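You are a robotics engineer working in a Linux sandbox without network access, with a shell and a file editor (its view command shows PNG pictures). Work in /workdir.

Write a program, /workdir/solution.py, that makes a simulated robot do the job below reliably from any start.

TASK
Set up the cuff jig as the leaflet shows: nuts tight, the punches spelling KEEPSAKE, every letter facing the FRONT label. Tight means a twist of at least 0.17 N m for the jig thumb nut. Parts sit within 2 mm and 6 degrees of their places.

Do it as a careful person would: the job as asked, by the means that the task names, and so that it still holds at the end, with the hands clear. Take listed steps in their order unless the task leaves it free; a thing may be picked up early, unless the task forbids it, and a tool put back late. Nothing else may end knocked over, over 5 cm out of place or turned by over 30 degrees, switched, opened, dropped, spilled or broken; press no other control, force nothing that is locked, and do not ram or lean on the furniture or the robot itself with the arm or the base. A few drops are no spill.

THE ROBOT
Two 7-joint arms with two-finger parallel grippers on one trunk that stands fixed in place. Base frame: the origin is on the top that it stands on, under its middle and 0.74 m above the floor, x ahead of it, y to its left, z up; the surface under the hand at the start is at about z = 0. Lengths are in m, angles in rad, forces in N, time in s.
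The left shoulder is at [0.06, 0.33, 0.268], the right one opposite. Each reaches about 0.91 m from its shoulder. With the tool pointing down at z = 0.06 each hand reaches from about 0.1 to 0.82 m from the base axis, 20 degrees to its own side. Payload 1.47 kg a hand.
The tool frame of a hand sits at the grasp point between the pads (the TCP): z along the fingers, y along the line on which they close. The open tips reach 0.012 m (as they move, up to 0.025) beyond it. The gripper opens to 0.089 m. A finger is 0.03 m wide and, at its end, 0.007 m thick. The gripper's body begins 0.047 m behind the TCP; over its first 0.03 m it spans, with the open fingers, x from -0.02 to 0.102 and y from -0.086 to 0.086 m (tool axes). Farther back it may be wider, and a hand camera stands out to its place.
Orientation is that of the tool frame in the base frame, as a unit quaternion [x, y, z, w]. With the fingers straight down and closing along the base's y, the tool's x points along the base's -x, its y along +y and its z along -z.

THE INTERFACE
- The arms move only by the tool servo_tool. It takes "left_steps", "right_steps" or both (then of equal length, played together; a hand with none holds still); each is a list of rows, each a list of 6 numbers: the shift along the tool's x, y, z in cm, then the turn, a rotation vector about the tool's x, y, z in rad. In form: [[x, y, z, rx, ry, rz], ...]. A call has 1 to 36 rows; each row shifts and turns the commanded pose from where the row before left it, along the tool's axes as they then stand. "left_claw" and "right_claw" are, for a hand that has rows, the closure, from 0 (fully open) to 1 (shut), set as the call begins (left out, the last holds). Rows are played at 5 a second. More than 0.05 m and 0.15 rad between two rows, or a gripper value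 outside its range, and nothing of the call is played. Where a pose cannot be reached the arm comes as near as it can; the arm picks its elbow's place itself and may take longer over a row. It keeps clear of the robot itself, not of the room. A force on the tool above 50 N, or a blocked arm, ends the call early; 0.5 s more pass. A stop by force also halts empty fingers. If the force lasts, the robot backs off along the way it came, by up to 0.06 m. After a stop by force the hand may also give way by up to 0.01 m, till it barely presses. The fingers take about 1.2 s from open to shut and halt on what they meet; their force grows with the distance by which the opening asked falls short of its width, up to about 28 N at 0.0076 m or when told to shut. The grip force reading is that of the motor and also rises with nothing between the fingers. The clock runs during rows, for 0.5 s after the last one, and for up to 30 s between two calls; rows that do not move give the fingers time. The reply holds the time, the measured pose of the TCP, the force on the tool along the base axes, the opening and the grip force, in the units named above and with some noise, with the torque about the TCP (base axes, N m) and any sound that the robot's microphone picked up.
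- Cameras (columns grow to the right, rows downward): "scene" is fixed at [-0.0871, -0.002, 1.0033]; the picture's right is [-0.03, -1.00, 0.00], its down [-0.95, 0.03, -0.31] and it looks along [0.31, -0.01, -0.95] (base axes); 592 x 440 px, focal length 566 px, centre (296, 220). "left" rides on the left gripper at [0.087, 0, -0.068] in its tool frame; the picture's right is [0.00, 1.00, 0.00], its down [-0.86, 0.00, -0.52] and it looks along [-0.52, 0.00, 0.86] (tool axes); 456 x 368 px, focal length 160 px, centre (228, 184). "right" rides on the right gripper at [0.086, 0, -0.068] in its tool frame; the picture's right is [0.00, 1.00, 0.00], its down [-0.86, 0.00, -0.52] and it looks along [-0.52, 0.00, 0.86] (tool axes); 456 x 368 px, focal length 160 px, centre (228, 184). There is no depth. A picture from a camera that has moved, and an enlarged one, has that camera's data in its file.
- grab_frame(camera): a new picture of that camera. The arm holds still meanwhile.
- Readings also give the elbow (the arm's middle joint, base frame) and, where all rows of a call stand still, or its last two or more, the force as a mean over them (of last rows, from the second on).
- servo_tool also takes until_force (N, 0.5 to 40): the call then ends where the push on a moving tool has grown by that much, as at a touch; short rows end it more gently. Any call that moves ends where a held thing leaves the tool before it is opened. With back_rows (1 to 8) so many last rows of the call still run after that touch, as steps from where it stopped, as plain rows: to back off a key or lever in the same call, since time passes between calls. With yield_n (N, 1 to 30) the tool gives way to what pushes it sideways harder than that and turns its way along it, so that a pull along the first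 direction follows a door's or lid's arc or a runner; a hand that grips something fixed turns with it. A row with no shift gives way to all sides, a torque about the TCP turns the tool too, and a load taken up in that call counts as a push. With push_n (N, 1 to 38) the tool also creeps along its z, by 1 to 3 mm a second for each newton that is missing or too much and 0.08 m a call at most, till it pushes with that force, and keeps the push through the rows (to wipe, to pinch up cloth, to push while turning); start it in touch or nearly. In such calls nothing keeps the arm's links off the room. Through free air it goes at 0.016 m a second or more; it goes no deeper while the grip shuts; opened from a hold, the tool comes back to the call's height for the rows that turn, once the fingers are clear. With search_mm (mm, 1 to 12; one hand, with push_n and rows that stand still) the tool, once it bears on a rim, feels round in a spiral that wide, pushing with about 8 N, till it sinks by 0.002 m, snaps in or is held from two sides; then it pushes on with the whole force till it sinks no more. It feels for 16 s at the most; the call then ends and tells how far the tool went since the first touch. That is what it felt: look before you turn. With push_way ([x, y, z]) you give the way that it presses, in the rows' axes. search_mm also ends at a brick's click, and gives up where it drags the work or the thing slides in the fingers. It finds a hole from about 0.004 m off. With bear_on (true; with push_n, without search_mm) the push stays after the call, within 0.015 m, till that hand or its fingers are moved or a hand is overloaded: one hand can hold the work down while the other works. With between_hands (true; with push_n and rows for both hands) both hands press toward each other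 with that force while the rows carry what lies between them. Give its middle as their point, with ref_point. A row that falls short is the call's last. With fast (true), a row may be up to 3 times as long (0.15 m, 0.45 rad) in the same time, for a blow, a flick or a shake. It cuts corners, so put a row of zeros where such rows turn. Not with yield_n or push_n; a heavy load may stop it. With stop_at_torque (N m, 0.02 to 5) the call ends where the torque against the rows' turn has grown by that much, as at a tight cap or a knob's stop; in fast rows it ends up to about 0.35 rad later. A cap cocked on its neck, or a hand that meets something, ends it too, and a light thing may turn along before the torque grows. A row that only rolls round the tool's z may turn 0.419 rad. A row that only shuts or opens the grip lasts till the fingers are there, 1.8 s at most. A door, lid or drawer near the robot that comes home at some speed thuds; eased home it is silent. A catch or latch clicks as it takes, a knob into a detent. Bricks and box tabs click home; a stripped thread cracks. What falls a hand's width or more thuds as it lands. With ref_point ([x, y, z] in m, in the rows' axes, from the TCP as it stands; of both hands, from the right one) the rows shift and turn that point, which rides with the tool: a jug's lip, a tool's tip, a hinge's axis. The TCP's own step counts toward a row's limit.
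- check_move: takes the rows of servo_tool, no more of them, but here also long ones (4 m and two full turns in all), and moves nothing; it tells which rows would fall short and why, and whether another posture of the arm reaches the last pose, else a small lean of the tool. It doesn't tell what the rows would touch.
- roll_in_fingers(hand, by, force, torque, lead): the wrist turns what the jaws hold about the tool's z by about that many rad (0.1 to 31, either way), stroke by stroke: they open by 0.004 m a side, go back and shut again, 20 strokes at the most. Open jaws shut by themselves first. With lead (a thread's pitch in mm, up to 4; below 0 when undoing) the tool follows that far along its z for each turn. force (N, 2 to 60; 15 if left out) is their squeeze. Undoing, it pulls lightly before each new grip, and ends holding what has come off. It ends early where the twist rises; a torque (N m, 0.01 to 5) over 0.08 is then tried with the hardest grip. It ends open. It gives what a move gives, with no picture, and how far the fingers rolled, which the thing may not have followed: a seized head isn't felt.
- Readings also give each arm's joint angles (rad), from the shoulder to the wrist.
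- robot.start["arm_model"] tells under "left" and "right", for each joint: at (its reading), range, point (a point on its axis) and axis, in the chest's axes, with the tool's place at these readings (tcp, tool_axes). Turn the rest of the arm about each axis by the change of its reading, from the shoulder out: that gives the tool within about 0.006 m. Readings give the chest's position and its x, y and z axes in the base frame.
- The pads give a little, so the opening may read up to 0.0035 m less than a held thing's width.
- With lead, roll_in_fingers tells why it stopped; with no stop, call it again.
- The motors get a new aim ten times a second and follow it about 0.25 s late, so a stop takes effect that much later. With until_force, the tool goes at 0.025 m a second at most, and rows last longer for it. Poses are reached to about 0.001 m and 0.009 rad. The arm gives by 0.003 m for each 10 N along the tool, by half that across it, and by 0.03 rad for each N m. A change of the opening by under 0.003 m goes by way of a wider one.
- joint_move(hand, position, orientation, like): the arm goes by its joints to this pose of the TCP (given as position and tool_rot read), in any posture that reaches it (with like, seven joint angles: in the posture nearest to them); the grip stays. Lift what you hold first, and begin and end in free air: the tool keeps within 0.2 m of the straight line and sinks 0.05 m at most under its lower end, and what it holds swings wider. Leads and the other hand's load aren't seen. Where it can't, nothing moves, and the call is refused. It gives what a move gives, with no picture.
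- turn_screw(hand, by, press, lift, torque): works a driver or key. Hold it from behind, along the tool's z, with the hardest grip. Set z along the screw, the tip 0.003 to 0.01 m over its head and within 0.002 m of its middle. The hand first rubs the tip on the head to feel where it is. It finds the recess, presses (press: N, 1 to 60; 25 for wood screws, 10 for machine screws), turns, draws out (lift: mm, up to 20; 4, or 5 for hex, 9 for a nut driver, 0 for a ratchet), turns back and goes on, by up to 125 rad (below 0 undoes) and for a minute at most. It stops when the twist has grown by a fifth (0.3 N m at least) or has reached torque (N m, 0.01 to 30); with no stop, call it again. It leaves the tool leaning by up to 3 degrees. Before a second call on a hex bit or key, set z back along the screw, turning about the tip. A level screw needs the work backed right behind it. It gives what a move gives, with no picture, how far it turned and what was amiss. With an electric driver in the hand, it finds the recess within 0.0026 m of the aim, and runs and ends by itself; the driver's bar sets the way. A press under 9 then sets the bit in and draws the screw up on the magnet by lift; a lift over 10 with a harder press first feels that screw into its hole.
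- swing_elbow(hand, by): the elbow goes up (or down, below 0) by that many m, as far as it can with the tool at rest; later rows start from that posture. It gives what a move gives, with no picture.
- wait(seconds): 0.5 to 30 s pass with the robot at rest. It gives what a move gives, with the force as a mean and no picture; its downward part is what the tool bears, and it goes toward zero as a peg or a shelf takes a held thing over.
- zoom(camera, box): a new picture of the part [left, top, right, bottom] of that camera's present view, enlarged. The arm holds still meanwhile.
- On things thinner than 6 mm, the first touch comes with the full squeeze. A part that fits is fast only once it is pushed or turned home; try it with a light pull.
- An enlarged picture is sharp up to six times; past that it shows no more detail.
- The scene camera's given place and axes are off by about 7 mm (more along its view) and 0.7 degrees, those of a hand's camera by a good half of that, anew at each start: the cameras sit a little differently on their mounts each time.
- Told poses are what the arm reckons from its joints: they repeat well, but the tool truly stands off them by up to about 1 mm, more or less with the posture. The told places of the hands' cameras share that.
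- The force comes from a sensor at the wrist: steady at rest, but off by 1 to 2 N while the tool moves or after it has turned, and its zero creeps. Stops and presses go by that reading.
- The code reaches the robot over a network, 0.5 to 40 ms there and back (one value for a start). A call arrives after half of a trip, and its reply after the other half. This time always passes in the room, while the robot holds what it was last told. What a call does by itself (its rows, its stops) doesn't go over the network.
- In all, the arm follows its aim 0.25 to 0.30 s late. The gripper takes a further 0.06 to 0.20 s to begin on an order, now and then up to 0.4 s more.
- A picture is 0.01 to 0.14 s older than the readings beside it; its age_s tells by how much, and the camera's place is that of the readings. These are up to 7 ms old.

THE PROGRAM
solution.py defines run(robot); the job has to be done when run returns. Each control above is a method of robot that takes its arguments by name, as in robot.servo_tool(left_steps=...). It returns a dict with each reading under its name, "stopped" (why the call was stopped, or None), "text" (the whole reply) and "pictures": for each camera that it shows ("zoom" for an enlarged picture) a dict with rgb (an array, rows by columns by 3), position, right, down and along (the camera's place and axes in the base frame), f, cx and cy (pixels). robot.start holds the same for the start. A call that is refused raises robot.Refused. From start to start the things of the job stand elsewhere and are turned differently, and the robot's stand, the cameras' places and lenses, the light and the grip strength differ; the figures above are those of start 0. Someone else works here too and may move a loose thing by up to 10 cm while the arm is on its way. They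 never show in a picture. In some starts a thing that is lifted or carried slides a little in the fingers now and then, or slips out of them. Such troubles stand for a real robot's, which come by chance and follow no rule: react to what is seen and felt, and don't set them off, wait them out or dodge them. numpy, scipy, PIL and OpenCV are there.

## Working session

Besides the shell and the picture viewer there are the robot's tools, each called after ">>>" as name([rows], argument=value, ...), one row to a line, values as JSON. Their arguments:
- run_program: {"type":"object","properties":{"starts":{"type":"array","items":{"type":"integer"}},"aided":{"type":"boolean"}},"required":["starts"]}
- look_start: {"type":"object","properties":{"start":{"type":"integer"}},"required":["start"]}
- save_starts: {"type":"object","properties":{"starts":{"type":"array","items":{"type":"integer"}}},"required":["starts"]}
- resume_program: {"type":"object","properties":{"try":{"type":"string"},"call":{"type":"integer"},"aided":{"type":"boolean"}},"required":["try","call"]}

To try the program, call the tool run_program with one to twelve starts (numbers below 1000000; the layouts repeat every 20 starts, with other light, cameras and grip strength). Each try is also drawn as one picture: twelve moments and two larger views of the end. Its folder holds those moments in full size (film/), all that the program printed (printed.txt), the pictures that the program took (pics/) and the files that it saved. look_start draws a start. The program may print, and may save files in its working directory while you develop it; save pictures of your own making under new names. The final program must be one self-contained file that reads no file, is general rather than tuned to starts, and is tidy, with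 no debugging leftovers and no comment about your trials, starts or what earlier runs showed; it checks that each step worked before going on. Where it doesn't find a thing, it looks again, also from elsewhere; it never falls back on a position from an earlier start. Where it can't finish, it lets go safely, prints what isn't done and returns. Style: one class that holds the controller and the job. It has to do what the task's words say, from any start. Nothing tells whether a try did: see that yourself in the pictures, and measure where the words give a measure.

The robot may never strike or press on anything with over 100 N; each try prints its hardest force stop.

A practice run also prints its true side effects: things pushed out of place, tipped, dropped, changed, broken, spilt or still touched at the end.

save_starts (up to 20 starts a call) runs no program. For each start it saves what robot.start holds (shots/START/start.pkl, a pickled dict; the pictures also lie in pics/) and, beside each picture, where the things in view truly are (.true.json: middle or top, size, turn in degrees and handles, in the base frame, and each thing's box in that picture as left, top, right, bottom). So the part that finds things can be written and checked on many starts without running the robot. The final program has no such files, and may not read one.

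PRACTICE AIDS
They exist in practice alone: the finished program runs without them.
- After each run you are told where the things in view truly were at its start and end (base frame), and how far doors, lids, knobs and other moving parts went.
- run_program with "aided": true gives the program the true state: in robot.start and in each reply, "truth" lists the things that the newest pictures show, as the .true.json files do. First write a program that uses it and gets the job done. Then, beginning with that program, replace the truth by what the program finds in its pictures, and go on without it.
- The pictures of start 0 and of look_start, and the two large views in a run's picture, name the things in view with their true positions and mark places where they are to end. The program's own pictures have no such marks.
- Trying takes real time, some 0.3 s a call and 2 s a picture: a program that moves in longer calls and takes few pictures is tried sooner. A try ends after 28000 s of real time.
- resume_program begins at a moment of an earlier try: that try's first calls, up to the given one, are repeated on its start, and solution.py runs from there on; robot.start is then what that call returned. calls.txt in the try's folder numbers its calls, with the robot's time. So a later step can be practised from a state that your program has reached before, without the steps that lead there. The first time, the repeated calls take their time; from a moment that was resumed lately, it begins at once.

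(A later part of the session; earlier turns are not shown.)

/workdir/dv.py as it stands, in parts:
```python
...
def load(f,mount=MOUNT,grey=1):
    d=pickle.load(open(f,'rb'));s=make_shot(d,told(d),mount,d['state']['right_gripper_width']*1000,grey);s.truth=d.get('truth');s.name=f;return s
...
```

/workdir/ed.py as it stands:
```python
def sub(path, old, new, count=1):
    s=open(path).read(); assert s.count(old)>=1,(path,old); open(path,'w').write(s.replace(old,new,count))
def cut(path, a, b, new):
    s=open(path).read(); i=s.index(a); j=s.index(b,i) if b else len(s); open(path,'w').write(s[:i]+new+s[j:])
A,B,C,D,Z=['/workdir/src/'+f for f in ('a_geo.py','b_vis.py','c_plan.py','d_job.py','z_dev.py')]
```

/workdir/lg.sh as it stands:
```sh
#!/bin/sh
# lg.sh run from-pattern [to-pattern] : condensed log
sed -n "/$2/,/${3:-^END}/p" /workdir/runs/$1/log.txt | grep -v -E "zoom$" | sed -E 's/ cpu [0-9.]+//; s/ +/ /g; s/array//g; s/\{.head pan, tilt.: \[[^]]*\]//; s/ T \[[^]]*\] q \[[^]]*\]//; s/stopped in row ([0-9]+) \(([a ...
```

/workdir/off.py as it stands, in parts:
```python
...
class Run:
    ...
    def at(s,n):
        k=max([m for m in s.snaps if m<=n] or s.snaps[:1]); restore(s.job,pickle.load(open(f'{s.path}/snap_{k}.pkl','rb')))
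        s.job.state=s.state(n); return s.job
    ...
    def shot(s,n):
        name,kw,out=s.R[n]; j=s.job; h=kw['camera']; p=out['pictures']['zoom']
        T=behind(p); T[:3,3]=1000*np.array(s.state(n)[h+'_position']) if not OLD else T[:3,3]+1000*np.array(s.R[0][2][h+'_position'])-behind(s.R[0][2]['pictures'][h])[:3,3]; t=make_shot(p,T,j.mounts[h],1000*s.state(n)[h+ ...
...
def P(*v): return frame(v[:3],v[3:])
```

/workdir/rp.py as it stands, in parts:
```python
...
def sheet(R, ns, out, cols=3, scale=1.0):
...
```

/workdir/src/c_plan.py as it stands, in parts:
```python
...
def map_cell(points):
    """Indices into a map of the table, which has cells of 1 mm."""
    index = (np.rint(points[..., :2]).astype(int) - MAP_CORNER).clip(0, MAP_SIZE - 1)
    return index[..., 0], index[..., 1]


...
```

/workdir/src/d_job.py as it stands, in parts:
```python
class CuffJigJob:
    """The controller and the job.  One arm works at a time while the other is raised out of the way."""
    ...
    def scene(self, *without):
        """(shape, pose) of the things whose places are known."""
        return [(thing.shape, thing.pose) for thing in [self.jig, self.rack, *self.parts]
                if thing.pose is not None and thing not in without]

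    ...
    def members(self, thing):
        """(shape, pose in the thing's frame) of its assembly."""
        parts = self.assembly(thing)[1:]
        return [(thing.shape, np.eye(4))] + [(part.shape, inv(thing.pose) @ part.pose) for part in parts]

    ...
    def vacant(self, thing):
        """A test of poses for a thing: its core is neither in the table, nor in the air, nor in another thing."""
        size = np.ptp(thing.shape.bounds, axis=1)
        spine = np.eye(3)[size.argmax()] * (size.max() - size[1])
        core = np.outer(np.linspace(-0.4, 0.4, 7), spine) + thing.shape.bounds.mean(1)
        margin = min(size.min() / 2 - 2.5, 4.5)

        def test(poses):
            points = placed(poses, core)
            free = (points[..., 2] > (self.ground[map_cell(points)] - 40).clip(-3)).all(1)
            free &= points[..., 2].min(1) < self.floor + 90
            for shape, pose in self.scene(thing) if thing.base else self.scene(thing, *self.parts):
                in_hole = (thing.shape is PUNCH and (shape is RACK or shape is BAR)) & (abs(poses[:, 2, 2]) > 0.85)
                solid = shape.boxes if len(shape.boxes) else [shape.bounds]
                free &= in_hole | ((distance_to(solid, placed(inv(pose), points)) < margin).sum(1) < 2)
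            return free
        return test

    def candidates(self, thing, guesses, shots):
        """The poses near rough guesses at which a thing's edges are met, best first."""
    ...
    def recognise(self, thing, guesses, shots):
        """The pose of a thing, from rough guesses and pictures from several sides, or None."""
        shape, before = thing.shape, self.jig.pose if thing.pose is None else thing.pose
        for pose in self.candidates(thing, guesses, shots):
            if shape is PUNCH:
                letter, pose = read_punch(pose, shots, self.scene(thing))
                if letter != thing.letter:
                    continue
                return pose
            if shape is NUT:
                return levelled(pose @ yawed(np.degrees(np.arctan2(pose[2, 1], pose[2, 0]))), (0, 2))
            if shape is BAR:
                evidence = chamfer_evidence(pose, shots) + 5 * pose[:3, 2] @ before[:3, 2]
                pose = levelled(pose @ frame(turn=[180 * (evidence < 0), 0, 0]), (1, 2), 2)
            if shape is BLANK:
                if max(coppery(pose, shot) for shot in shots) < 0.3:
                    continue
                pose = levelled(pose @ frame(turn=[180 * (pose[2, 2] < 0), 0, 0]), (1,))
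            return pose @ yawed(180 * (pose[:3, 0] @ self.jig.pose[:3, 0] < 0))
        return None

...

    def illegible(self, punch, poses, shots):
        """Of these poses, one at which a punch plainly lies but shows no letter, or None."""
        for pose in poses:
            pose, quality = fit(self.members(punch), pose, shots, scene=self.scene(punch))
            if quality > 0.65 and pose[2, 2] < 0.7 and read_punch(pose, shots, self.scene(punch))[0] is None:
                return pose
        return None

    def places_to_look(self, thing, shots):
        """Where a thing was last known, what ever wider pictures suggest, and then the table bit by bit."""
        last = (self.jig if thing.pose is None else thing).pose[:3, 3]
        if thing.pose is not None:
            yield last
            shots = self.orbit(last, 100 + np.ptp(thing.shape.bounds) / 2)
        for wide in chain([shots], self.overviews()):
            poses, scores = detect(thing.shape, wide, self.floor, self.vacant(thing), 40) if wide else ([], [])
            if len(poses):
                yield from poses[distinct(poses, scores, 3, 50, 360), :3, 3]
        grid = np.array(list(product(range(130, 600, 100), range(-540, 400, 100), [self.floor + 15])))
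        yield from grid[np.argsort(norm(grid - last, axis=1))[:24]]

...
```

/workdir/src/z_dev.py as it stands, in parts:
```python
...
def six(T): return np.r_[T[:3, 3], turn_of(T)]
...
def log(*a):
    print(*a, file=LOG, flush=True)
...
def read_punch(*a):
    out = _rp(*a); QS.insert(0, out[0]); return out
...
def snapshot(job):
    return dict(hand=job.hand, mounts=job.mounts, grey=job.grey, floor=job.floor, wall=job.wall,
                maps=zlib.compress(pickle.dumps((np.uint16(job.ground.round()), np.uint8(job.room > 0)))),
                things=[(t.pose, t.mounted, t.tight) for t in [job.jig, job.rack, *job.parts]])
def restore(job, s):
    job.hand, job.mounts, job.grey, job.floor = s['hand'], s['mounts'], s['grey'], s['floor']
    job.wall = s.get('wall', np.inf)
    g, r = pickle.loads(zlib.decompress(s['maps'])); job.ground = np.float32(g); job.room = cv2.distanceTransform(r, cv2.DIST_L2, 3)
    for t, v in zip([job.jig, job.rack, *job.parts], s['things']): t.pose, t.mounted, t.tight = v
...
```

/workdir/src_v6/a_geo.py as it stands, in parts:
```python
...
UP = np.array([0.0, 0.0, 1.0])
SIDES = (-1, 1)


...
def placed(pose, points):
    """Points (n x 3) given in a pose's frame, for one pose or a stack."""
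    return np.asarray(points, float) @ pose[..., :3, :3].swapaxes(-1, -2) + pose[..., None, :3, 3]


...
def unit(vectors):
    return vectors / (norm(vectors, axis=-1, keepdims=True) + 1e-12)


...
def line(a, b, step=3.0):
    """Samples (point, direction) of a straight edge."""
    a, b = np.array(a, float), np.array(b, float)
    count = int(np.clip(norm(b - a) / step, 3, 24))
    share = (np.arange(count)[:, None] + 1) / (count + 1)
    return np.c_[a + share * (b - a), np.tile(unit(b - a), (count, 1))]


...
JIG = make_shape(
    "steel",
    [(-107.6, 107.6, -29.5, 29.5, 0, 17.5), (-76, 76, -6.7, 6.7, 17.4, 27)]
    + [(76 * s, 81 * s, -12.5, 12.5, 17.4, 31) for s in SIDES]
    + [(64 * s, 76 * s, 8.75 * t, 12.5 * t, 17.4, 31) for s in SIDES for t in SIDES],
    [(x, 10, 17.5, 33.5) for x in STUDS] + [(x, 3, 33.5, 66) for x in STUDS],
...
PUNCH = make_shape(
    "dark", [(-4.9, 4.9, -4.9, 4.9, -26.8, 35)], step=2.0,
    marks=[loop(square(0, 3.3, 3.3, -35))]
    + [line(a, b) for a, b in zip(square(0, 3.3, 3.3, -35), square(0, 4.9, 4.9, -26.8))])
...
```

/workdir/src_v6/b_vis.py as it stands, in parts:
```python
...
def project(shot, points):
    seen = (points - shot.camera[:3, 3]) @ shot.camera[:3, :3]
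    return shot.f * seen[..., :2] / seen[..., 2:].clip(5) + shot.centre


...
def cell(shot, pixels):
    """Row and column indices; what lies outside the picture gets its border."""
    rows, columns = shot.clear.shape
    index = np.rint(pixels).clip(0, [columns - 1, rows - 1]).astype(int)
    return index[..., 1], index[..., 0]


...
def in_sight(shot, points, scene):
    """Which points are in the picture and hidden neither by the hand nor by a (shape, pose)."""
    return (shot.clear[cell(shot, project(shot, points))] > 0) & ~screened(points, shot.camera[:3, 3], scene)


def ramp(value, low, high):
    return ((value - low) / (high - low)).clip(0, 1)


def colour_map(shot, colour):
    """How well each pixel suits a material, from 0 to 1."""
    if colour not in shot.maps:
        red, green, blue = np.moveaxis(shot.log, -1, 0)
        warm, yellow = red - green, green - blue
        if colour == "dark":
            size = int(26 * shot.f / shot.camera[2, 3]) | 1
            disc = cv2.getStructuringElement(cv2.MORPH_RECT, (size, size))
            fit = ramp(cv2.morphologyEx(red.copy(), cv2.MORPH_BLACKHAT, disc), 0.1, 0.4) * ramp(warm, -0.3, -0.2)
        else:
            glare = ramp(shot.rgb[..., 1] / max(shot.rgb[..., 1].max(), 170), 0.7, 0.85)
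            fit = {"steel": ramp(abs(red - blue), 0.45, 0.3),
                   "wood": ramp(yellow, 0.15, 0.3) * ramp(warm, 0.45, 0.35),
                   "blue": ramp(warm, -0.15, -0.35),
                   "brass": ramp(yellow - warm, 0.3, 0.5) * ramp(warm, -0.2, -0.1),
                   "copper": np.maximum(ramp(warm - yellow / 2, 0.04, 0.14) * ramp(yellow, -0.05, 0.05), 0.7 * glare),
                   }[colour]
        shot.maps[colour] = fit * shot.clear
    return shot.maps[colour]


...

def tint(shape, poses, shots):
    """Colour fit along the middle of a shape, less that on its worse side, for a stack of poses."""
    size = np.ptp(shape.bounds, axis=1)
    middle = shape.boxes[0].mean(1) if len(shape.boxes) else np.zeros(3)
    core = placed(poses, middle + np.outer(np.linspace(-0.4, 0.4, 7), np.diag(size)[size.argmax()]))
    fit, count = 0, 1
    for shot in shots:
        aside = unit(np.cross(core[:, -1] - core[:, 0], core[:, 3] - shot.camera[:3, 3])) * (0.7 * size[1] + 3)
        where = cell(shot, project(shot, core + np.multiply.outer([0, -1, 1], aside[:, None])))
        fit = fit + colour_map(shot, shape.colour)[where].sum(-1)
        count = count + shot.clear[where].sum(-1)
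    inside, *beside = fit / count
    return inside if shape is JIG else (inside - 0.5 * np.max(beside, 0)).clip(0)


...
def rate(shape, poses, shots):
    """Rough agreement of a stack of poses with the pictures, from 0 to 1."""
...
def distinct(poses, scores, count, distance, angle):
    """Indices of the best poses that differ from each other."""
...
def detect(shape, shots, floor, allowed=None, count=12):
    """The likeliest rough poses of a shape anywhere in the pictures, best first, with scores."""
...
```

```bash
cd /workdir && cat > t23.py <<'E'
exec(open('off.py').read())
cases=[]
for d in '016_start38 019_start30 021_start30 022_start46 022_start47 023_start47 035_start102'.split():
    try: r=Run('runs/'+d)
    except Exception as e: print(d,e); continue
    L=open(f'runs/{d}/log.txt').read().split('\n'); groups=[];cur=[]
    for l in L:
        m=re.match(r'\s+\. (\d+) zoom',l)
        if m: cur.append(int(m.group(1)))
        elif l.startswith('>> locate'): groups=[];cur=[]
        elif ('recognise punch' in l or 'illegible' in l):
            if cur: groups+= [cur[:-3],cur[-3:]] if len(cur)>3 else [cur] if len(cur)==3 else []
            cur=[]
            m=re.search(r'punch (\d) .*?-> \[(.*?)\].*ERR \[(.*?)\] tilt (\d+)',l)
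            if m and int(m.group(4))>50 and norm(np.array(m.group(3).split(),float))<4:
                true=P(*np.array(m.group(2).split(),float)); k=int(m.group(1))-1
                for g in groups:
                    nxt=[s for s in r.snaps if s>=g[-1]]
                    j=r.at(nxt[0] if nxt else g[0]); 
                    S=[r.shot(n) for n in g]
                    vis=[in_sight(s,placed(true,line([0,0,-30],[0,0,30])[:,:3]),j.scene(j.punches[k])).mean() for s in S]
                    if sum(vis)>1.2: cases.append((d,g,k,true,snapshot(j),S,r.R[0][2])); print(d,g,six(true),np.round(vis,1))
                groups=[]
pickle.dump(cases,open('lying.pkl','wb'))
ims=[]
for d,g,k,true,snap,S,st in cases:
    if S[0].f<400: continue
    for s in S:
        c=project(s,true[None,:3,3])[0]; im=cv2.getRectSubPix(np.uint8((s.rgb*1.6).clip(0,255)),(230,230),tuple(map(float,c))); ims.append(cv2.resize(im,(150,150)))
sheet('sheet.png',ims,9)
E
python3 t23.py
```

```text
016_start38 [554, 556, 558] [270.1 -12.4  13.3 122.3  -9.3 122.5] [1. 1. 1.]
016_start38 [564, 566, 568] [270.2 -12.4  12.8 122.6  -9.9 122.7] [1. 1. 1.]
019_start30 [558, 560, 562, 568, 570] [ 89.7 228.    3.1  79.1 -62.1  80.2] [0.4 0.8 0.8 1.  0. ]
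019_start30 [639, 641] [ 89.7 228.    3.1  79.1 -62.1  80.2] [1.  0.8]
019_start30 [677, 680, 682] [ 89.7 228.    3.1  79.1 -62.1  80.2] [0.8 0.7 0.8]
021_start30 [12, 14, 16] [ 90.  228.7   5.6  79.4 -64.   80.7] [0.4 0.7 0.8]
021_start30 [18, 20, 22] [ 90.  228.7   5.6  79.4 -64.   80.7] [1. 1. 1.]
021_start30 [27, 29, 31] [ 89.9 228.6   5.3  79.6 -62.5  80. ] [1. 1. 1.]
022_start46 [365, 367, 369] [ 199.  -133.4   67.1   69.5   68.1  -68.2] [1. 1. 1.]
022_start46 [389, 391, 393] [348.3  62.7  13.2 -69.4  69.6  68.5] [1. 1. 1.]
022_start47 [1258, 1260, 1262] [242.3   6.6  27.6 -46.6 -49.9 -80.2] [0.8 0.9 0.8]
022_start47 [1268, 1270, 1272] [242.3   7.   27.  -46.2 -49.6 -80. ] [1. 1. 1.]
022_start47 [1452, 1454, 1456] [ 314.1 -125.    12.6 -124.7    3.8  124.6] [1. 1. 1.]
022_start47 [1480, 1482, 1484] [347.4  29.4  12.5 -69.2  69.   69.3] [1. 1. 1.]
022_start47 [1503, 1505, 1507] [296.8  72.7  12.5   5.6 126.2 126.9] [1. 1. 1.]
022_start47 [1514, 1516, 1518] [296.8  72.7  12.5   5.6 126.2 126.9] [1. 1. 1.]
022_start47 [1520, 1522, 1524] [296.8  72.7  12.5   5.6 126.2 126.9] [1. 1. 1.]
022_start47 [1554, 1556, 1558] [329.9  74.7  12.7   5.1 125.7 125.9] [1. 1. 1.]
023_start47 [928, 930, 932] [316.2 -41.1  13.2 -83.7  37.2 -39.3] [0.7 0.6 0.8]
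023_start47 [936, 938, 940] [316.4 -41.   12.4 -83.6  38.4 -38.7] [1. 1. 1.]
035_start102 [24, 26, 28] [187.1   0.8  13.   -0.8 -89.9  -1. ] [0.2 1.  1. ]
035_start102 [34, 36, 38] [187.1   0.8  13.   -0.8 -89.9  -1. ] [0.4 1.  1. ]
035_start102 [52, 54] [187.1   0.8  13.   -0.8 -89.9  -1. ] [1.  0.9]
035_start102 [140, 142] [187.1   0.8  13.   -0.8 -89.9  -1. ] [1. 1.]
035_start102 [227, 229, 231] [187.1   0.8  13.   -0.8 -89.9  -1. ] [0.2 1.  1. ]
035_start102 [249, 251, 253] [187.1   0.8  13.   -0.8 -89.9  -1. ] [0.  0.8 0.8]
035_start102 [296, 298, 300] [187.1   0.8  13.   -0.8 -89.9  -1. ] [1. 1. 1.]
035_start102 [318, 320, 322] [187.1   0.8  13.   -0.8 -89.9  -1. ] [0.2 0.6 1. ]
035_start102 [328, 330, 332] [187.1   0.9  13.3  -0.8 -90.   -1. ] [0.3 1.  1. ]
035_start102 [362, 364, 366] [348.6  54.1  13.3  90.1  -1.9   1.6] [1. 1. 1.]
```

View /workdir/sheet.png

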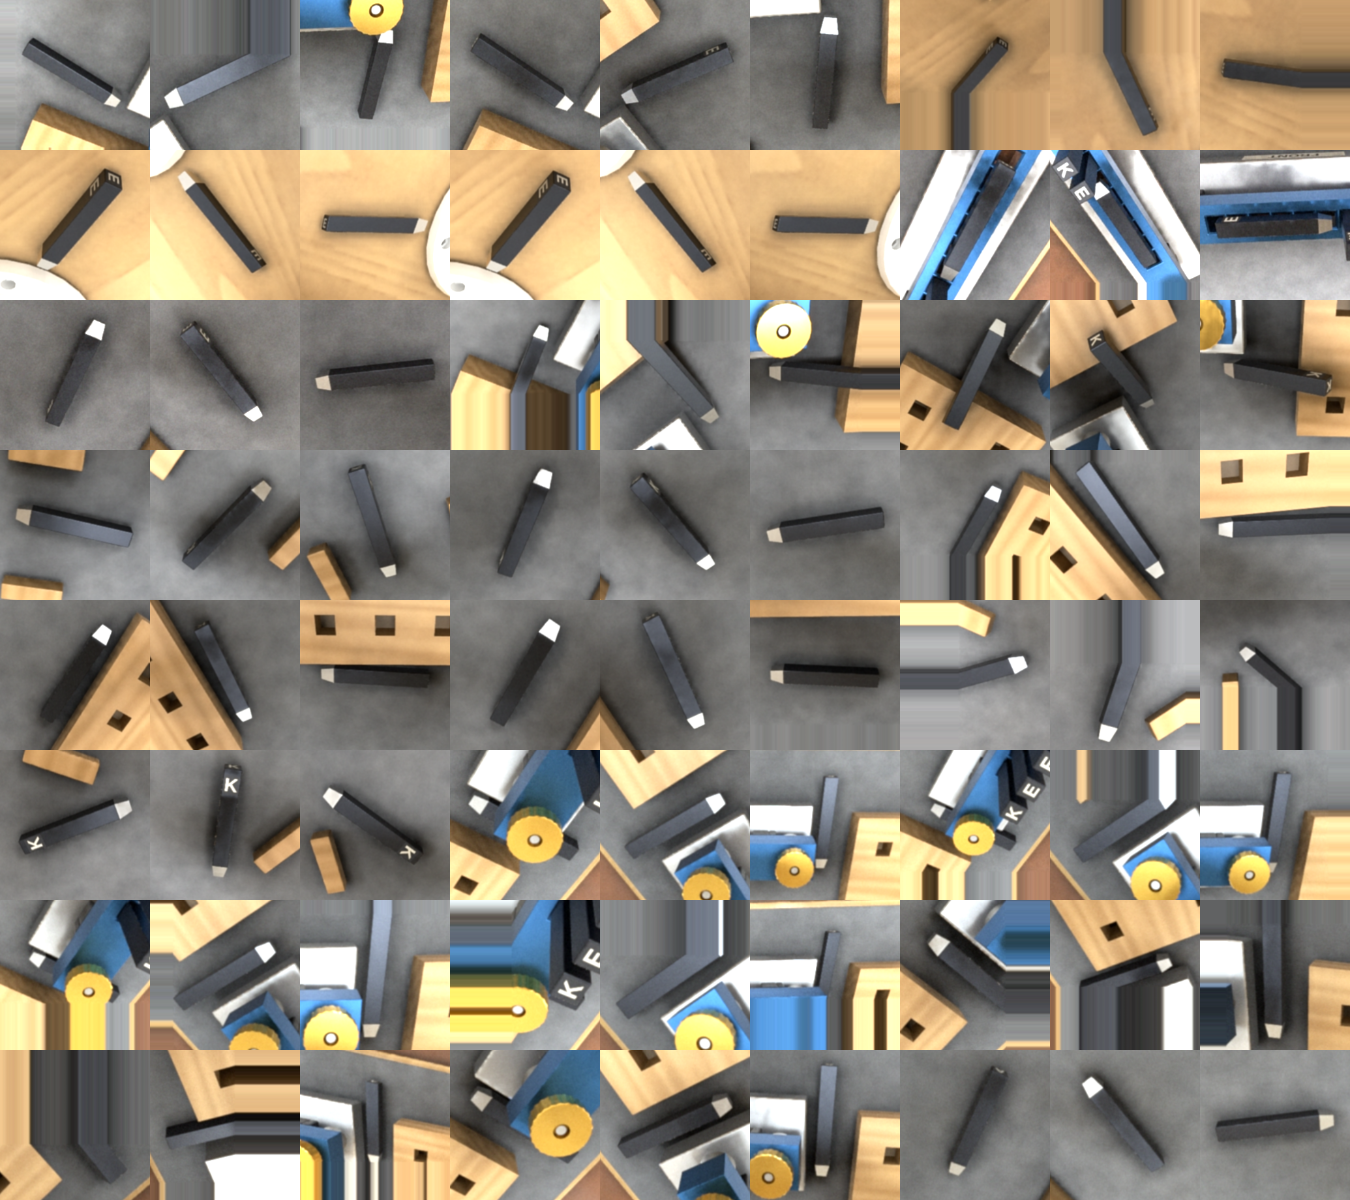

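```bash
cd /workdir && cat > t24.py <<'E'
exec(open('off.py').read())
cases=pickle.load(open('lying.pkl','rb'))
def stats(pose,S,scene):
    out=[]
    pts=placed(pose,np.outer([-31,-20,-10,0,10,17],UP))
    for s in S:
        v=in_sight(s,pts+6*unit(s.camera[:3,3]-pts),scene); g=s.log[cell(s,project(s,pts))]
        out.append(np.where(v,g.max(1),np.nan))
    out=np.array(out)
    return out
import warnings; warnings.simplefilter('ignore')
tot=[]
for d,g,k,true,snap,S,st in cases:
    j=CuffJigJob(Record(start=st)); restore(j,snap); p=j.punches[k]
    poses,sc=detect(PUNCH,S,j.floor,j.vacant(p),40)
    dist=norm(poses[:,:3,3]-true[:3,3],axis=1) if len(poses) else np.zeros(0)
    rank=np.flatnonzero(dist<10); place=[i for i,q in enumerate(distinct(poses,sc,3,50,360)) if dist[q]<40] if len(poses) else []
    fs=sc[dist>15].max() if (dist>15).any() else 0
    print(d[4:],g[0],'tint %.2f'%tint(PUNCH,true[None],S)[0],'rank',rank[:1],place[:1],'score %.2f false %.2f'%(sc[rank[0]] if len(rank) else 0,fs))
    tot.append(len(rank) and rank[0]<5)
print(sum(tot),len(tot))
E
python3 t24.py > /tmp/old.txt &
sleep 3; cat > /tmp/e3.py <<'E'
import sys; sys.path.insert(0,'/workdir')
from ed import *
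sub(B,'''            fit = ramp(cv2.morphologyEx(red.copy(), cv2.MORPH_BLACKHAT, disc), 0.1, 0.4) * ramp(warm, -0.3, -0.2)
''','''            darker = ramp(cv2.morphologyEx(red.copy(), cv2.MORPH_BLACKHAT, disc), 0.1, 0.4)
            sheen = ramp(blue - red, 0.05, 0.14) * ramp(shot.rgb[..., 2], 160, 120)
            fit = np.maximum(darker, sheen) * ramp(warm, -0.3, -0.2)
''')
sub(D,'''            free = (points[..., 2] > (self.ground[map_cell(points)] - 40).clip(-3)).all(1)
            free &= points[..., 2].min(1) < self.floor + 90
''','''            height, ground = points[..., 2], self.ground[map_cell(points)]
            free = (height > (ground - 40).clip(-3)).all(1)
            free &= (height.min(1) < self.floor + 90) & (ground.min(1) < self.floor + 25)
''')
sub(D,'''its core is neither in the table, nor in the air, nor in another thing."""''','''its core is not in the table or another thing, in the air or on the leaflet."""''')
E
python3 /tmp/e3.py; python3 t24.py > /tmp/new.txt; wait; paste /tmp/old.txt <(cut -d' ' -f3- /tmp/new.txt); tail -1 /tmp/new.txt
```

```text
start38 554 tint 0.55 rank [0] [0] score 0.62 false 0.42	tint 0.78 rank [0] [0] score 0.70 false 0.43
start38 564 tint 0.49 rank [0] [0] score 0.60 false 0.34	tint 0.50 rank [0] [0] score 0.61 false 0.34
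start30 558 tint 0.92 rank [0] [0] score 0.64 false 0.42	tint 0.92 rank [0] [0] score 0.64 false 0.41
start30 639 tint 0.90 rank [0] [0] score 0.78 false 0.66	tint 0.90 rank [0] [0] score 0.77 false 0.60
start30 677 tint 0.81 rank [0] [0] score 0.68 false 0.00	tint 0.81 rank [0] [0] score 0.68 false 0.00
start30 12 tint 0.88 rank [0] [0] score 0.67 false 0.00	tint 0.88 rank [0] [0] score 0.67 false 0.00
start30 18 tint 0.85 rank [0] [0] score 0.86 false 0.00	tint 0.85 rank [0] [0] score 0.86 false 0.00
start30 27 tint 0.85 rank [0] [0] score 0.85 false 0.00	tint 0.85 rank [0] [0] score 0.85 false 0.00
start46 365 tint 0.78 rank [0] [0] score 0.71 false 0.45	tint 0.68 rank [0] [0] score 0.70 false 0.45
start46 389 tint 0.64 rank [0] [0] score 0.67 false 0.32	tint 0.65 rank [0] [0] score 0.67 false 0.32
start47 1258 tint 0.42 rank [0] [0] score 0.48 false 0.42	tint 0.49 rank [0] [0] score 0.50 false 0.43
start47 1268 tint 0.04 rank [] [2] score 0.00 false 0.38	tint 0.12 rank [] [1] score 0.00 false 0.38
start47 1452 tint 0.51 rank [0] [0] score 0.63 false 0.41	tint 0.72 rank [0] [0] score 0.72 false 0.00
start47 1480 tint 0.67 rank [0] [0] score 0.70 false 0.00	tint 0.67 rank [0] [0] score 0.70 false 0.00
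start47 1503 tint 0.28 rank [2] [0] score 0.50 false 0.51	tint 0.56 rank [0] [0] score 0.60 false 0.47
start47 1514 tint 0.31 rank [0] [0] score 0.52 false 0.52	tint 0.59 rank [0] [0] score 0.62 false 0.00
start47 1520 tint 0.50 rank [0] [0] score 0.55 false 0.38	tint 0.53 rank [0] [0] score 0.56 false 0.38
start47 1554 tint 0.50 rank [0] [0] score 0.64 false 0.42	tint 0.63 rank [0] [0] score 0.69 false 0.43
start47 928 tint 0.48 rank [0] [0] score 0.45 false 0.41	tint 0.60 rank [0] [0] score 0.48 false 0.39
start47 936 tint 0.46 rank [0] [0] score 0.61 false 0.36	tint 0.52 rank [0] [0] score 0.63 false 0.00
start102 24 tint 0.09 rank [] [] score 0.00 false 0.33	tint 0.47 rank [0] [0] score 0.45 false 0.44
start102 34 tint 0.00 rank [] [] score 0.00 false 0.36	tint 0.40 rank [0] [0] score 0.47 false 0.42
start102 52 tint 0.17 rank [] [] score 0.00 false 0.72	tint 0.23 rank [] [] score 0.00 false 0.59
start102 140 tint 0.07 rank [] [] score 0.00 false 0.67	tint 0.43 rank [24] [1] score 0.48 false 0.63
start102 227 tint 0.08 rank [] [] score 0.00 false 0.37	tint 0.40 rank [4] [1] score 0.40 false 0.42
start102 249 tint 0.04 rank [] [] score 0.00 false 0.35	tint 0.44 rank [6] [0] score 0.42 false 0.45
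start102 296 tint 0.00 rank [] [0] score 0.00 false 0.37	tint 0.13 rank [] [0] score 0.00 false 0.37
start102 318 tint 0.09 rank [3] [1] score 0.33 false 0.35	tint 0.33 rank [0] [0] score 0.43 false 0.35
start102 328 tint 0.09 rank [] [2] score 0.00 false 0.34	tint 0.31 rank [2] [1] score 0.41 false 0.42
start102 362 tint 0.65 rank [0] [0] score 0.58 false 0.33	tint 0.65 rank [0] [0] score 0.59 false 0.33
21 30	
25 30
```

```bash
cd /workdir && cat > /tmp/e4.py <<'E'
import sys; sys.path.insert(0,'/workdir')
from ed import *
sub(B,'''def tint(shape, poses, shots):''','''def bright_tip(poses, shots):
    """How plainly a bare steel tip stands out from a dark shaft, for a stack of punch poses."""
    points, fit, count = placed(poses, np.outer([-31, -21, -5, 15], UP)), 0, 0.1
    for shot in shots:
        where = cell(shot, project(shot, points))
        tone, seen = shot.log[where], shot.clear[where][:, 0]
        fit = fit + seen * ramp(tone[:, 0].min(1) - tone[:, 1:].max((1, 2)), 0.1, 0.6)
        count = count + seen
    return fit / count


def tint(shape, poses, shots):''')
sub(B,'''    return inside if shape is JIG else (inside - 0.5 * np.max(beside, 0)).clip(0)
''','''    fit = inside if shape is JIG else (inside - 0.5 * np.max(beside, 0)).clip(0)
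    return 0.7 * fit + 0.3 * bright_tip(poses, shots) if shape is PUNCH else fit
''')
E
python3 /tmp/e4.py; python3 t24.py > /tmp/new2.txt; paste /tmp/new.txt <(cut -d' ' -f3- /tmp/new2.txt); tail -1 /tmp/new2.txt
```

```text
start38 554 tint 0.78 rank [0] [0] score 0.70 false 0.43	tint 0.80 rank [0] [0] score 0.70 false 0.36
start38 564 tint 0.50 rank [0] [0] score 0.61 false 0.34	tint 0.64 rank [0] [0] score 0.66 false 0.32
start30 558 tint 0.92 rank [0] [0] score 0.64 false 0.41	tint 0.65 rank [0] [0] score 0.62 false 0.43
start30 639 tint 0.90 rank [0] [0] score 0.77 false 0.60	tint 0.73 rank [0] [0] score 0.77 false 0.63
start30 677 tint 0.81 rank [0] [0] score 0.68 false 0.00	tint 0.57 rank [0] [0] score 0.62 false 0.00
start30 12 tint 0.88 rank [0] [0] score 0.67 false 0.00	tint 0.62 rank [0] [0] score 0.63 false 0.41
start30 18 tint 0.85 rank [0] [0] score 0.86 false 0.00	tint 0.88 rank [0] [0] score 0.86 false 0.00
start30 27 tint 0.85 rank [0] [0] score 0.85 false 0.00	tint 0.79 rank [0] [0] score 0.82 false 0.00
start46 365 tint 0.68 rank [0] [0] score 0.70 false 0.45	tint 0.71 rank [0] [0] score 0.70 false 0.40
start46 389 tint 0.65 rank [0] [0] score 0.67 false 0.32	tint 0.74 rank [0] [0] score 0.70 false 0.35
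start47 1258 tint 0.49 rank [0] [0] score 0.50 false 0.43	tint 0.56 rank [0] [0] score 0.52 false 0.38
start47 1268 tint 0.12 rank [] [1] score 0.00 false 0.38	tint 0.24 rank [0] [0] score 0.44 false 0.35
start47 1452 tint 0.72 rank [0] [0] score 0.72 false 0.00	tint 0.70 rank [0] [0] score 0.70 false 0.00
start47 1480 tint 0.67 rank [0] [0] score 0.70 false 0.00	tint 0.76 rank [0] [0] score 0.74 false 0.00
start47 1503 tint 0.56 rank [0] [0] score 0.60 false 0.47	tint 0.62 rank [0] [0] score 0.61 false 0.45
start47 1514 tint 0.59 rank [0] [0] score 0.62 false 0.00	tint 0.64 rank [0] [0] score 0.65 false 0.00
start47 1520 tint 0.53 rank [0] [0] score 0.56 false 0.38	tint 0.66 rank [0] [0] score 0.60 false 0.38
start47 1554 tint 0.63 rank [0] [0] score 0.69 false 0.43	tint 0.73 rank [0] [0] score 0.74 false 0.44
start47 928 tint 0.60 rank [0] [0] score 0.48 false 0.39	tint 0.71 rank [0] [0] score 0.50 false 0.35
start47 936 tint 0.52 rank [0] [0] score 0.63 false 0.00	tint 0.65 rank [0] [0] score 0.67 false 0.00
start102 24 tint 0.47 rank [0] [0] score 0.45 false 0.44	tint 0.42 rank [0] [0] score 0.45 false 0.37
start102 34 tint 0.40 rank [0] [0] score 0.47 false 0.42	tint 0.28 rank [0] [0] score 0.42 false 0.38
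start102 52 tint 0.23 rank [] [] score 0.00 false 0.59	tint 0.38 rank [] [] score 0.00 false 0.60
start102 140 tint 0.43 rank [24] [1] score 0.48 false 0.63	tint 0.58 rank [6] [1] score 0.53 false 0.54
start102 227 tint 0.40 rank [4] [1] score 0.40 false 0.42	tint 0.38 rank [0] [0] score 0.39 false 0.37
start102 249 tint 0.44 rank [6] [0] score 0.42 false 0.45	tint 0.31 rank [5] [1] score 0.37 false 0.41
start102 296 tint 0.13 rank [] [0] score 0.00 false 0.37	tint 0.38 rank [0] [0] score 0.39 false 0.35
start102 318 tint 0.33 rank [0] [0] score 0.43 false 0.35	tint 0.51 rank [0] [0] score 0.47 false 0.33
start102 328 tint 0.31 rank [2] [1] score 0.41 false 0.42	tint 0.33 rank [0] [0] score 0.41 false 0.36
start102 362 tint 0.65 rank [0] [0] score 0.59 false 0.33	tint 0.75 rank [0] [0] score 0.60 false 0.32
25 30	
27 30
```

```bash
cd /workdir && cat > /tmp/e5.py <<'E'
import sys; sys.path.insert(0,'/workdir')
from ed import *
sub(B,'''    return 0.7 * fit + 0.3 * bright_tip(poses, shots) if shape is PUNCH else fit
''','''    if shape is PUNCH:
        return np.where(poses[:, 2, 2] > UPRIGHT, fit, 0.7 * fit + 0.3 * bright_tip(poses, shots))
    return fit
''')
sub(A,'''SIDES = (-1, 1)
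''','''UPRIGHT = 0.85  # least upward part of the axis of a punch that may stand in a hole
SIDES = (-1, 1)
''')
sub(D,"(abs(poses[:, 2, 2]) > 0.85)","(abs(poses[:, 2, 2]) > UPRIGHT)")
E
python3 /tmp/e5.py; cat > t25.py <<'E'
exec(open('off.py').read())
true=P(187.14,0.86,13.34,-0.83,-90.03,-1.01)
d,last=sys.argv[1],int(sys.argv[2])
r=Run('runs/'+d); j=r.at(last); p=j.punches[5]
groups=[];cur=[]
for l in open(f'runs/{d}/log.txt').read().split('\n'):
    m=re.match(r'\s+\. (\d+) zoom',l)
    if m: cur.append(int(m.group(1)))
    elif 'recognise' in l and cur: groups.append(cur);cur=[]
for g,h in zip(groups,groups[1:]):
    if len(g)<3 or len(h)>2 or g[0]>last: continue
    S=[r.shot(n) for n in g[-3:]]; S2=S+[r.shot(n) for n in h]
    C=j.candidates(p,list(detect(PUNCH,S,j.floor,j.vacant(p),5)[0]),S)
    out=[]
    for c in C:
        c,q=fit([(PUNCH,np.eye(4))],c,S,scene=j.scene(p))
        out.append((round(q,2),round(bright_tip(c[None],S)[0],2),round(rate(PUNCH,c[None],S)[0],2),c[:3,3].round().tolist(),'TRUE' if norm(c[:3,3]-true[:3,3])<3 and c[:3,2]@true[:3,2]>.9 else ''))
    out=sorted(out,key=lambda o:-o[0]-o[1])[:2]
    print(g[-3],*[' %.2f %.2f %.2f %s %s |'%o for o in out],flush=True)
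E
python3 t25.py 034_start102 101 > /tmp/a.txt & python3 t25.py 035_start102 336; wait; cat /tmp/a.txt
```

```text
8  0.57 0.91 0.27 [215.0, -109.0, 116.0]  |  0.55 0.14 0.22 [214.0, -110.0, 104.0]  |
24  0.65 0.32 0.43 [187.0, -0.0, 13.0] TRUE |  0.64 0.32 0.43 [187.0, -0.0, 13.0] TRUE |
34  0.77 0.00 0.40 [187.0, 1.0, 13.0] TRUE |  0.77 0.00 0.40 [187.0, 1.0, 13.0] TRUE |
42
56  0.53 0.00 0.22 [416.0, -235.0, 65.0]  |  0.50 0.00 0.20 [416.0, -245.0, 48.0]  |
69  0.52 0.00 0.25 [476.0, 112.0, 51.0]  |  0.49 0.00 0.25 [463.0, 112.0, 28.0]  |
80  0.48 0.00 0.28 [462.0, 22.0, 33.0]  |
91  0.56 0.00 0.25 [424.0, -62.0, 8.0]  |  0.56 0.00 0.30 [460.0, -217.0, 102.0]  |
107  0.66 0.00 0.23 [474.0, 112.0, 48.0]  |  0.56 0.00 0.24 [462.0, 112.0, 28.0]  |
119  0.66 0.00 0.25 [415.0, -276.0, 15.0]  |  0.55 0.00 0.26 [424.0, -82.0, 7.0]  |
130
144  0.51 0.19 0.21 [454.0, 58.0, 93.0]  |  0.45 0.25 0.22 [455.0, 58.0, 87.0]  |
156
168  0.63 0.00 0.26 [417.0, -233.0, 48.0]  |  0.57 0.00 0.19 [414.0, -233.0, 60.0]  |
178  0.59 0.00 0.37 [255.0, 176.0, 26.0]  |  0.59 0.00 0.37 [255.0, 176.0, 26.0]  |
189  0.49 0.00 0.28 [234.0, -59.0, 22.0]  |  0.49 0.00 0.21 [233.0, -62.0, 24.0]  |
199  0.88 0.00 0.47 [201.0, -154.0, 58.0]  |  0.77 0.00 0.40 [201.0, -157.0, 65.0]  |
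216  0.89 0.00 0.28 [131.0, -286.0, 12.0]  |  0.89 0.00 0.28 [130.0, -270.0, 11.0]  |
227  0.73 0.32 0.38 [187.0, -0.0, 13.0] TRUE |  0.73 0.32 0.38 [187.0, -0.0, 13.0] TRUE |
238  0.55 0.00 0.37 [129.0, -345.0, 5.0]  |  0.54 0.00 0.35 [128.0, -330.0, 11.0]  |
249  0.52 0.00 0.16 [207.0, -31.0, 0.0]  |
265  0.75 0.00 0.28 [238.0, -191.0, 23.0]  |  0.72 0.00 0.28 [233.0, -194.0, 18.0]  |
275  0.56 0.00 0.27 [233.0, -44.0, 24.0]  |  0.55 0.00 0.29 [240.0, -44.0, 30.0]  |
286  0.96 0.00 0.29 [123.0, -316.0, 3.0]  |  0.83 0.00 0.30 [127.0, -318.0, 7.0]  |
296  0.80 0.97 0.39 [187.0, 1.0, 13.0] TRUE |  0.49 0.97 0.34 [188.0, 1.0, 22.0]  |
307  0.72 0.00 0.28 [173.0, -424.0, 6.0]  |  0.62 0.00 0.36 [172.0, -422.0, 14.0]  |
318  0.78 0.91 0.46 [187.0, 1.0, 13.0] TRUE |  0.78 0.91 0.46 [187.0, 1.0, 13.0] TRUE |
328  0.82 0.38 0.39 [187.0, 1.0, 13.0] TRUE |  0.82 0.38 0.39 [187.0, 1.0, 13.0] TRUE |
8  0.52 0.75 0.24 [214.0, -110.0, 109.0]  |  0.60 0.00 0.26 [187.0, -99.0, 94.0]  |
18  0.63 0.00 0.35 [187.0, 2.0, 11.0] TRUE |  0.63 0.00 0.35 [187.0, 2.0, 11.0] TRUE |
34  0.76 0.28 0.42 [187.0, 1.0, 13.0] TRUE |  0.76 0.28 0.42 [187.0, 1.0, 13.0] TRUE |
44  0.69 0.00 0.34 [187.0, 1.0, 11.0] TRUE |  0.68 0.00 0.34 [187.0, 1.0, 11.0] TRUE |
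83  0.66 0.00 0.34 [187.0, 1.0, 12.0] TRUE |  0.65 0.00 0.34 [187.0, 1.0, 12.0] TRUE |
93  0.80 0.93 0.52 [187.0, 1.0, 13.0] TRUE |  0.79 0.93 0.52 [187.0, 1.0, 13.0] TRUE |
```

```bash
cd /workdir && cat > /tmp/e6.py <<'E'
import sys; sys.path.insert(0,'/workdir')
from ed import *
cut(D,'    def illegible(','    def places_to_look','''    def illegible(self, punch, poses, shots):
        """Of these poses, one at which a punch plainly lies but shows no letter, or None."""
        others = self.scene(punch)
        for pose, quality in (fit(self.members(punch), pose, shots, scene=others) for pose in poses):
            plain = quality > 0.62 and pose[2, 2] < UPRIGHT and bright_tip(pose[None], shots)[0] > 0.25
            if plain and read_punch(pose, shots, others)[0] is None:
                return pose
        return None

''')
E
python3 /tmp/e6.py; cp src/s_res.py src/s_102.py; python3 mkres.py 033_start103 172 'job.bar.pose = P(348,46,114.5,-69.3,69.3,69.3)
job.grip(89)
job.locate(job.jig)
job.locate(job.bar)
for _ in range(3): job.mount(job.bar)'
```

```text
import ok 0.9
```

>>> resume_program(try="032_start103", call=270, aided=true)

```text
start 103: the program ran to its end; ended at 666 s after 89 calls; force stops 0; side effects: none; picture: runs/036_start103/film.png
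truly, at the start (base frame, m): copper cuff blank middle [0.335, -0.12, 0.021], turned -90.0 degrees; blue guide bar middle [0.438, -0.333, 0.01], turned -89.0 degrees; cuff punch middle [0.26, 0.113, 0.047], turned -90.0 degrees; cuff punch middle [0.2, 0.147, 0.047], turned -90.0 degrees; cuff punch middle [0.26, 0.045, 0.047], turned -90.0 degrees; cuff punch middle [0.2, 0.079, 0.047], turned -90.0 degrees; cuff punch middle [0.26, 0.147, 0.047], turned -90.0 degrees; cuff punch middle [0.2, 0.113, 0.047], turned -90.0 degrees; cuff punch middle [0.2, 0.045, 0.047], turned -90.0 degrees; cuff punch middle [0.26, 0.079, 0.047], turned -90.0 degrees; jig thumb nut middle [0.232, -0.266, 0.015], turned -105.0 degrees; jig thumb nut middle [0.218, -0.345, 0.015], turned 103.0 degrees; cuff jig leaflet middle [0.546, -0.118, 0.133], turned -89.0 degrees; grey work board middle [0.275, -0.12, 0.015], turned -90.0 degrees; cuff jig middle [0.2, -0.12, 0.042], turned -90.0 degrees
truly, at the end (base frame, m): copper cuff blank middle [0.2, -0.12, 0.036], turned 90.0 degrees; blue guide bar middle [0.348, 0.038, 0.114], turned -37.0 degrees; cuff punch middle [0.26, 0.113, 0.047], turned -90.0 degrees; cuff punch middle [0.2, 0.147, 0.047], turned -90.0 degrees; cuff punch middle [0.26, 0.045, 0.047], turned -90.0 degrees; cuff punch middle [0.2, 0.079, 0.047], turned -90.0 degrees; cuff punch middle [0.26, 0.147, 0.047], turned -90.0 degrees; cuff punch middle [0.2, 0.113, 0.047], turned -90.0 degrees; cuff punch middle [0.2, 0.045, 0.047], turned -90.0 degrees; cuff punch middle [0.26, 0.079, 0.047], turned -90.0 degrees; jig thumb nut middle [0.232, -0.266, 0.015], turned -105.0 degrees; jig thumb nut middle [0.218, -0.345, 0.015], turned 103.0 degrees; grey work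 board middle [0.275, -0.12, 0.015], turned -90.0 degrees; cuff jig leaflet middle [0.546, -0.118, 0.133], turned -89.0 degrees; cuff jig middle [0.2, -0.12, 0.042], turned -90.0 degrees
```

```bash
cd /workdir && ./lg.sh 036_start103 'locate jig' | cut -c1-330 | grep -v -E "joint r" | head -50
```

```text
>> locate jig call 1
 recognise jig -> [ 200.2 -119.4 8.5 -0. 0. -90. ] [0.62, 0.62, 0.62, 0.62, 0.61] ERR [0.2 0.6 0. ] tilt 0/0.0
>> locate guide bar call 7
 . 8 servo r t 504.6 [ 200.2 -119.3 263. -3.7 -0.2 0.1] w 88.8 F [0.2, 0.2, -0.2] 
 recognise guide bar -> [347.9 39. 114.9 -69.5 -69.1 -69.5] [('chamfer', 0.0), 0.64, 0.25] ERR [-0.1 1. 0.9] tilt 90/90.0
 . 15 servo r t 517.9 [347.9 45.7 271.3 -7.3 -0.2 0.1] w 88.8 F [0.8, -0.1, 0.0] 
 recognise guide bar -> [347.9 39.1 114.9 -69.4 -69.2 -69.4] [('chamfer', 0.0), 0.74, 0.28] ERR [-0.1 1.1 0.9] tilt 90/90.0
>> mount guide bar call 21
 plan guide bar -> ('grasp', ([ 11.9, -0. , 20.6, -173.9, 0. , 46.6]), 'jig', ([ 0., 0., 44., 0., 0., 180.])) 
 pick guide bar -> False 
 . 22 servo r t 531.4 [347.6 39. 267.1 -8. 15.1 -0.1] w 88.8 F [0.5, 0.4, 0.1] 
>> locate jig call 22
 . 23 servo r t 532.2 [347.8 38.9 273.5 -8. 15.1 -0.1] w 88.8 F [0.3, -0.1, -0.3] 
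 recognise jig -> [ 200.2 -119.1 8.5 -0. -0. -90. ] [0.68, 0.68, 0.68, 0.68, 0.62] ERR [0.2 0.9 0. ] tilt 0/0.0
>> locate guide bar call 29
 . 30 servo r t 548.8 [ 200.2 -118.8 263.4 -3.8 -0.3 0.2] w 88.8 F [0.3, -0.2, 0.1] 
 recognise guide bar -> [347.8 39. 114.6 -69.8 -68.9 -69.8] [('chamfer', 0.0), 0.77, 0.77, 0.76, 0.77, 0.34] ERR [-0.2 1. 0.6] tilt 90/90.0
 . 37 servo r t 563.0 [347.5 39.3 270.8 -7.9 0. 0.3] w 88.8 F [0.1, 0.0, -0.1] 
 recognise guide bar -> [347.8 39. 114.6 -69.7 -69. -69.7] [('chamfer', 0.0), 0.8, 0.8, 0.8, 0.8, 0.31] ERR [-0.2 1. 0.6] tilt 90/90.0
 seated guide bar -> False [-158.2 147.6 62.1 -0.4 -90. -0.4]
>> mount guide bar call 43
 plan guide bar -> ('grasp', ([ 11.9, -0. , 20.6, -173.9, 0. , 46.6]), 'jig', ([ 0., 0., 44., 0., 0., 180.])) 
 pick guide bar -> False 
 . 44 servo r t 577.8 [347.6 39. 267.6 -8.1 15.1 0.1] w 88.8 F [0.3, -0.1, 0.0] 
>> locate jig call 44
 . 45 servo r t 578.6 [347.4 39. 273. -8.1 15. 0.1] w 88.8 F [0.4, 0.0, 0.2] 
 recognise jig -> [ 200.4 -119.3 8.5 -0. -0. -90. ] [0.68, 0.68, 0.68, 0.68, 0.68, 0.63] ERR [ 0.4 0.7 -0. ] tilt 0/0.0
>> locate guide bar call 51
 . 52 servo r t 595.6 [ 200.4 -119.5 262.3 -3.7 -0.2 0.1] w 88.8 F [0.1, 0.3, -0.2] 
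 recognise guide bar -> [348. 39. 114.6 -69.6 -69. -69.6] [('chamfer', 0.0), 0.8, 0.8, 0.31] ERR [-0. 1. 0.6] tilt 90/90.0
 . 59 servo r t 608.9 [347.7 38.9 271. -8. 0. 0. ] w 88.8 F [0.1, 0.1, -0.1] 
 recognise guide bar -> [347.9 39.1 114.8 -69.6 -69.1 -69.6] [('chamfer', 0.0), 0.82, 0.82, 0.3] ERR [-0.1 1.1 0.8] tilt 90/90.0
 seated guide bar -> False [-158.2 147.6 62.3 -0.3 -90. -0.3]
>> mount guide bar call 65
 plan guide bar -> ('grasp', ([ 11.9, -0. , 20.6, -173.9, 0. , 46.6]), 'jig', ([ 0., 0., 44., 0., 0., 180.])) 
 pick guide bar -> False 
 . 66 servo r t 623.4 [348. 39.5 267.2 -7.9 15.2 0.1] w 88.8 F [0.4, -0.3, 0.1] 
>> locate jig call 66
 . 67 servo r t 624.2 [347.8 39.3 273.5 -7.9 15.2 0.1] w 88.8 F [0.4, 0.0, 0.0] 
 recognise jig -> [ 200.3 -119.3 8.5 0. 0. -90. ] [0.65, 0.65, 0.65, 0.65, 0.59] ERR [0.3 0.7 0. ] tilt 0/0.0
>> locate guide bar call 73
 . 74 servo r t 640.4 [ 200.5 -119.5 262.6 -3.7 -0.2 0.1] w 88.8 F [0.2, -0.4, 0.2] 
 recognise guide bar -> [347.7 39. 114.6 -68.6 69.7 68.6] [('chamfer', 0.0), 0.81, 0.81, 0.34] ERR [-0.3 1. 0.6] tilt 90/90.0
 . 81 servo r t 653.9 [347.9 38.6 270.8 -8. -0.2 0. ] w 88.8 F [0.3, 0.1, 0.0] 
 recognise guide bar -> [347.7 39.1 114.7 -68.9 69.6 68.9] [('chamfer', 0.0), 0.82, 0.82, 0.3] ERR [-0.3 1.1 0.7] tilt 90/90.0
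 seated guide bar -> False [-158.3 147.5 62.2 -127. 0.7 127. ]
END 666.2 [('guide bar', np.False_), ('left nut', False), ('right nut', False), ('punch 1 (K)', False), ('punch 2 (E)', False), ('punch 3 (E)', False), ('punch 4 (P)', False), ('punch 5 (S)', False), ('punch 6 (A)', False), ('punch 7 (K)', False), ('punch 8 (E)', False)] [False, False]
```

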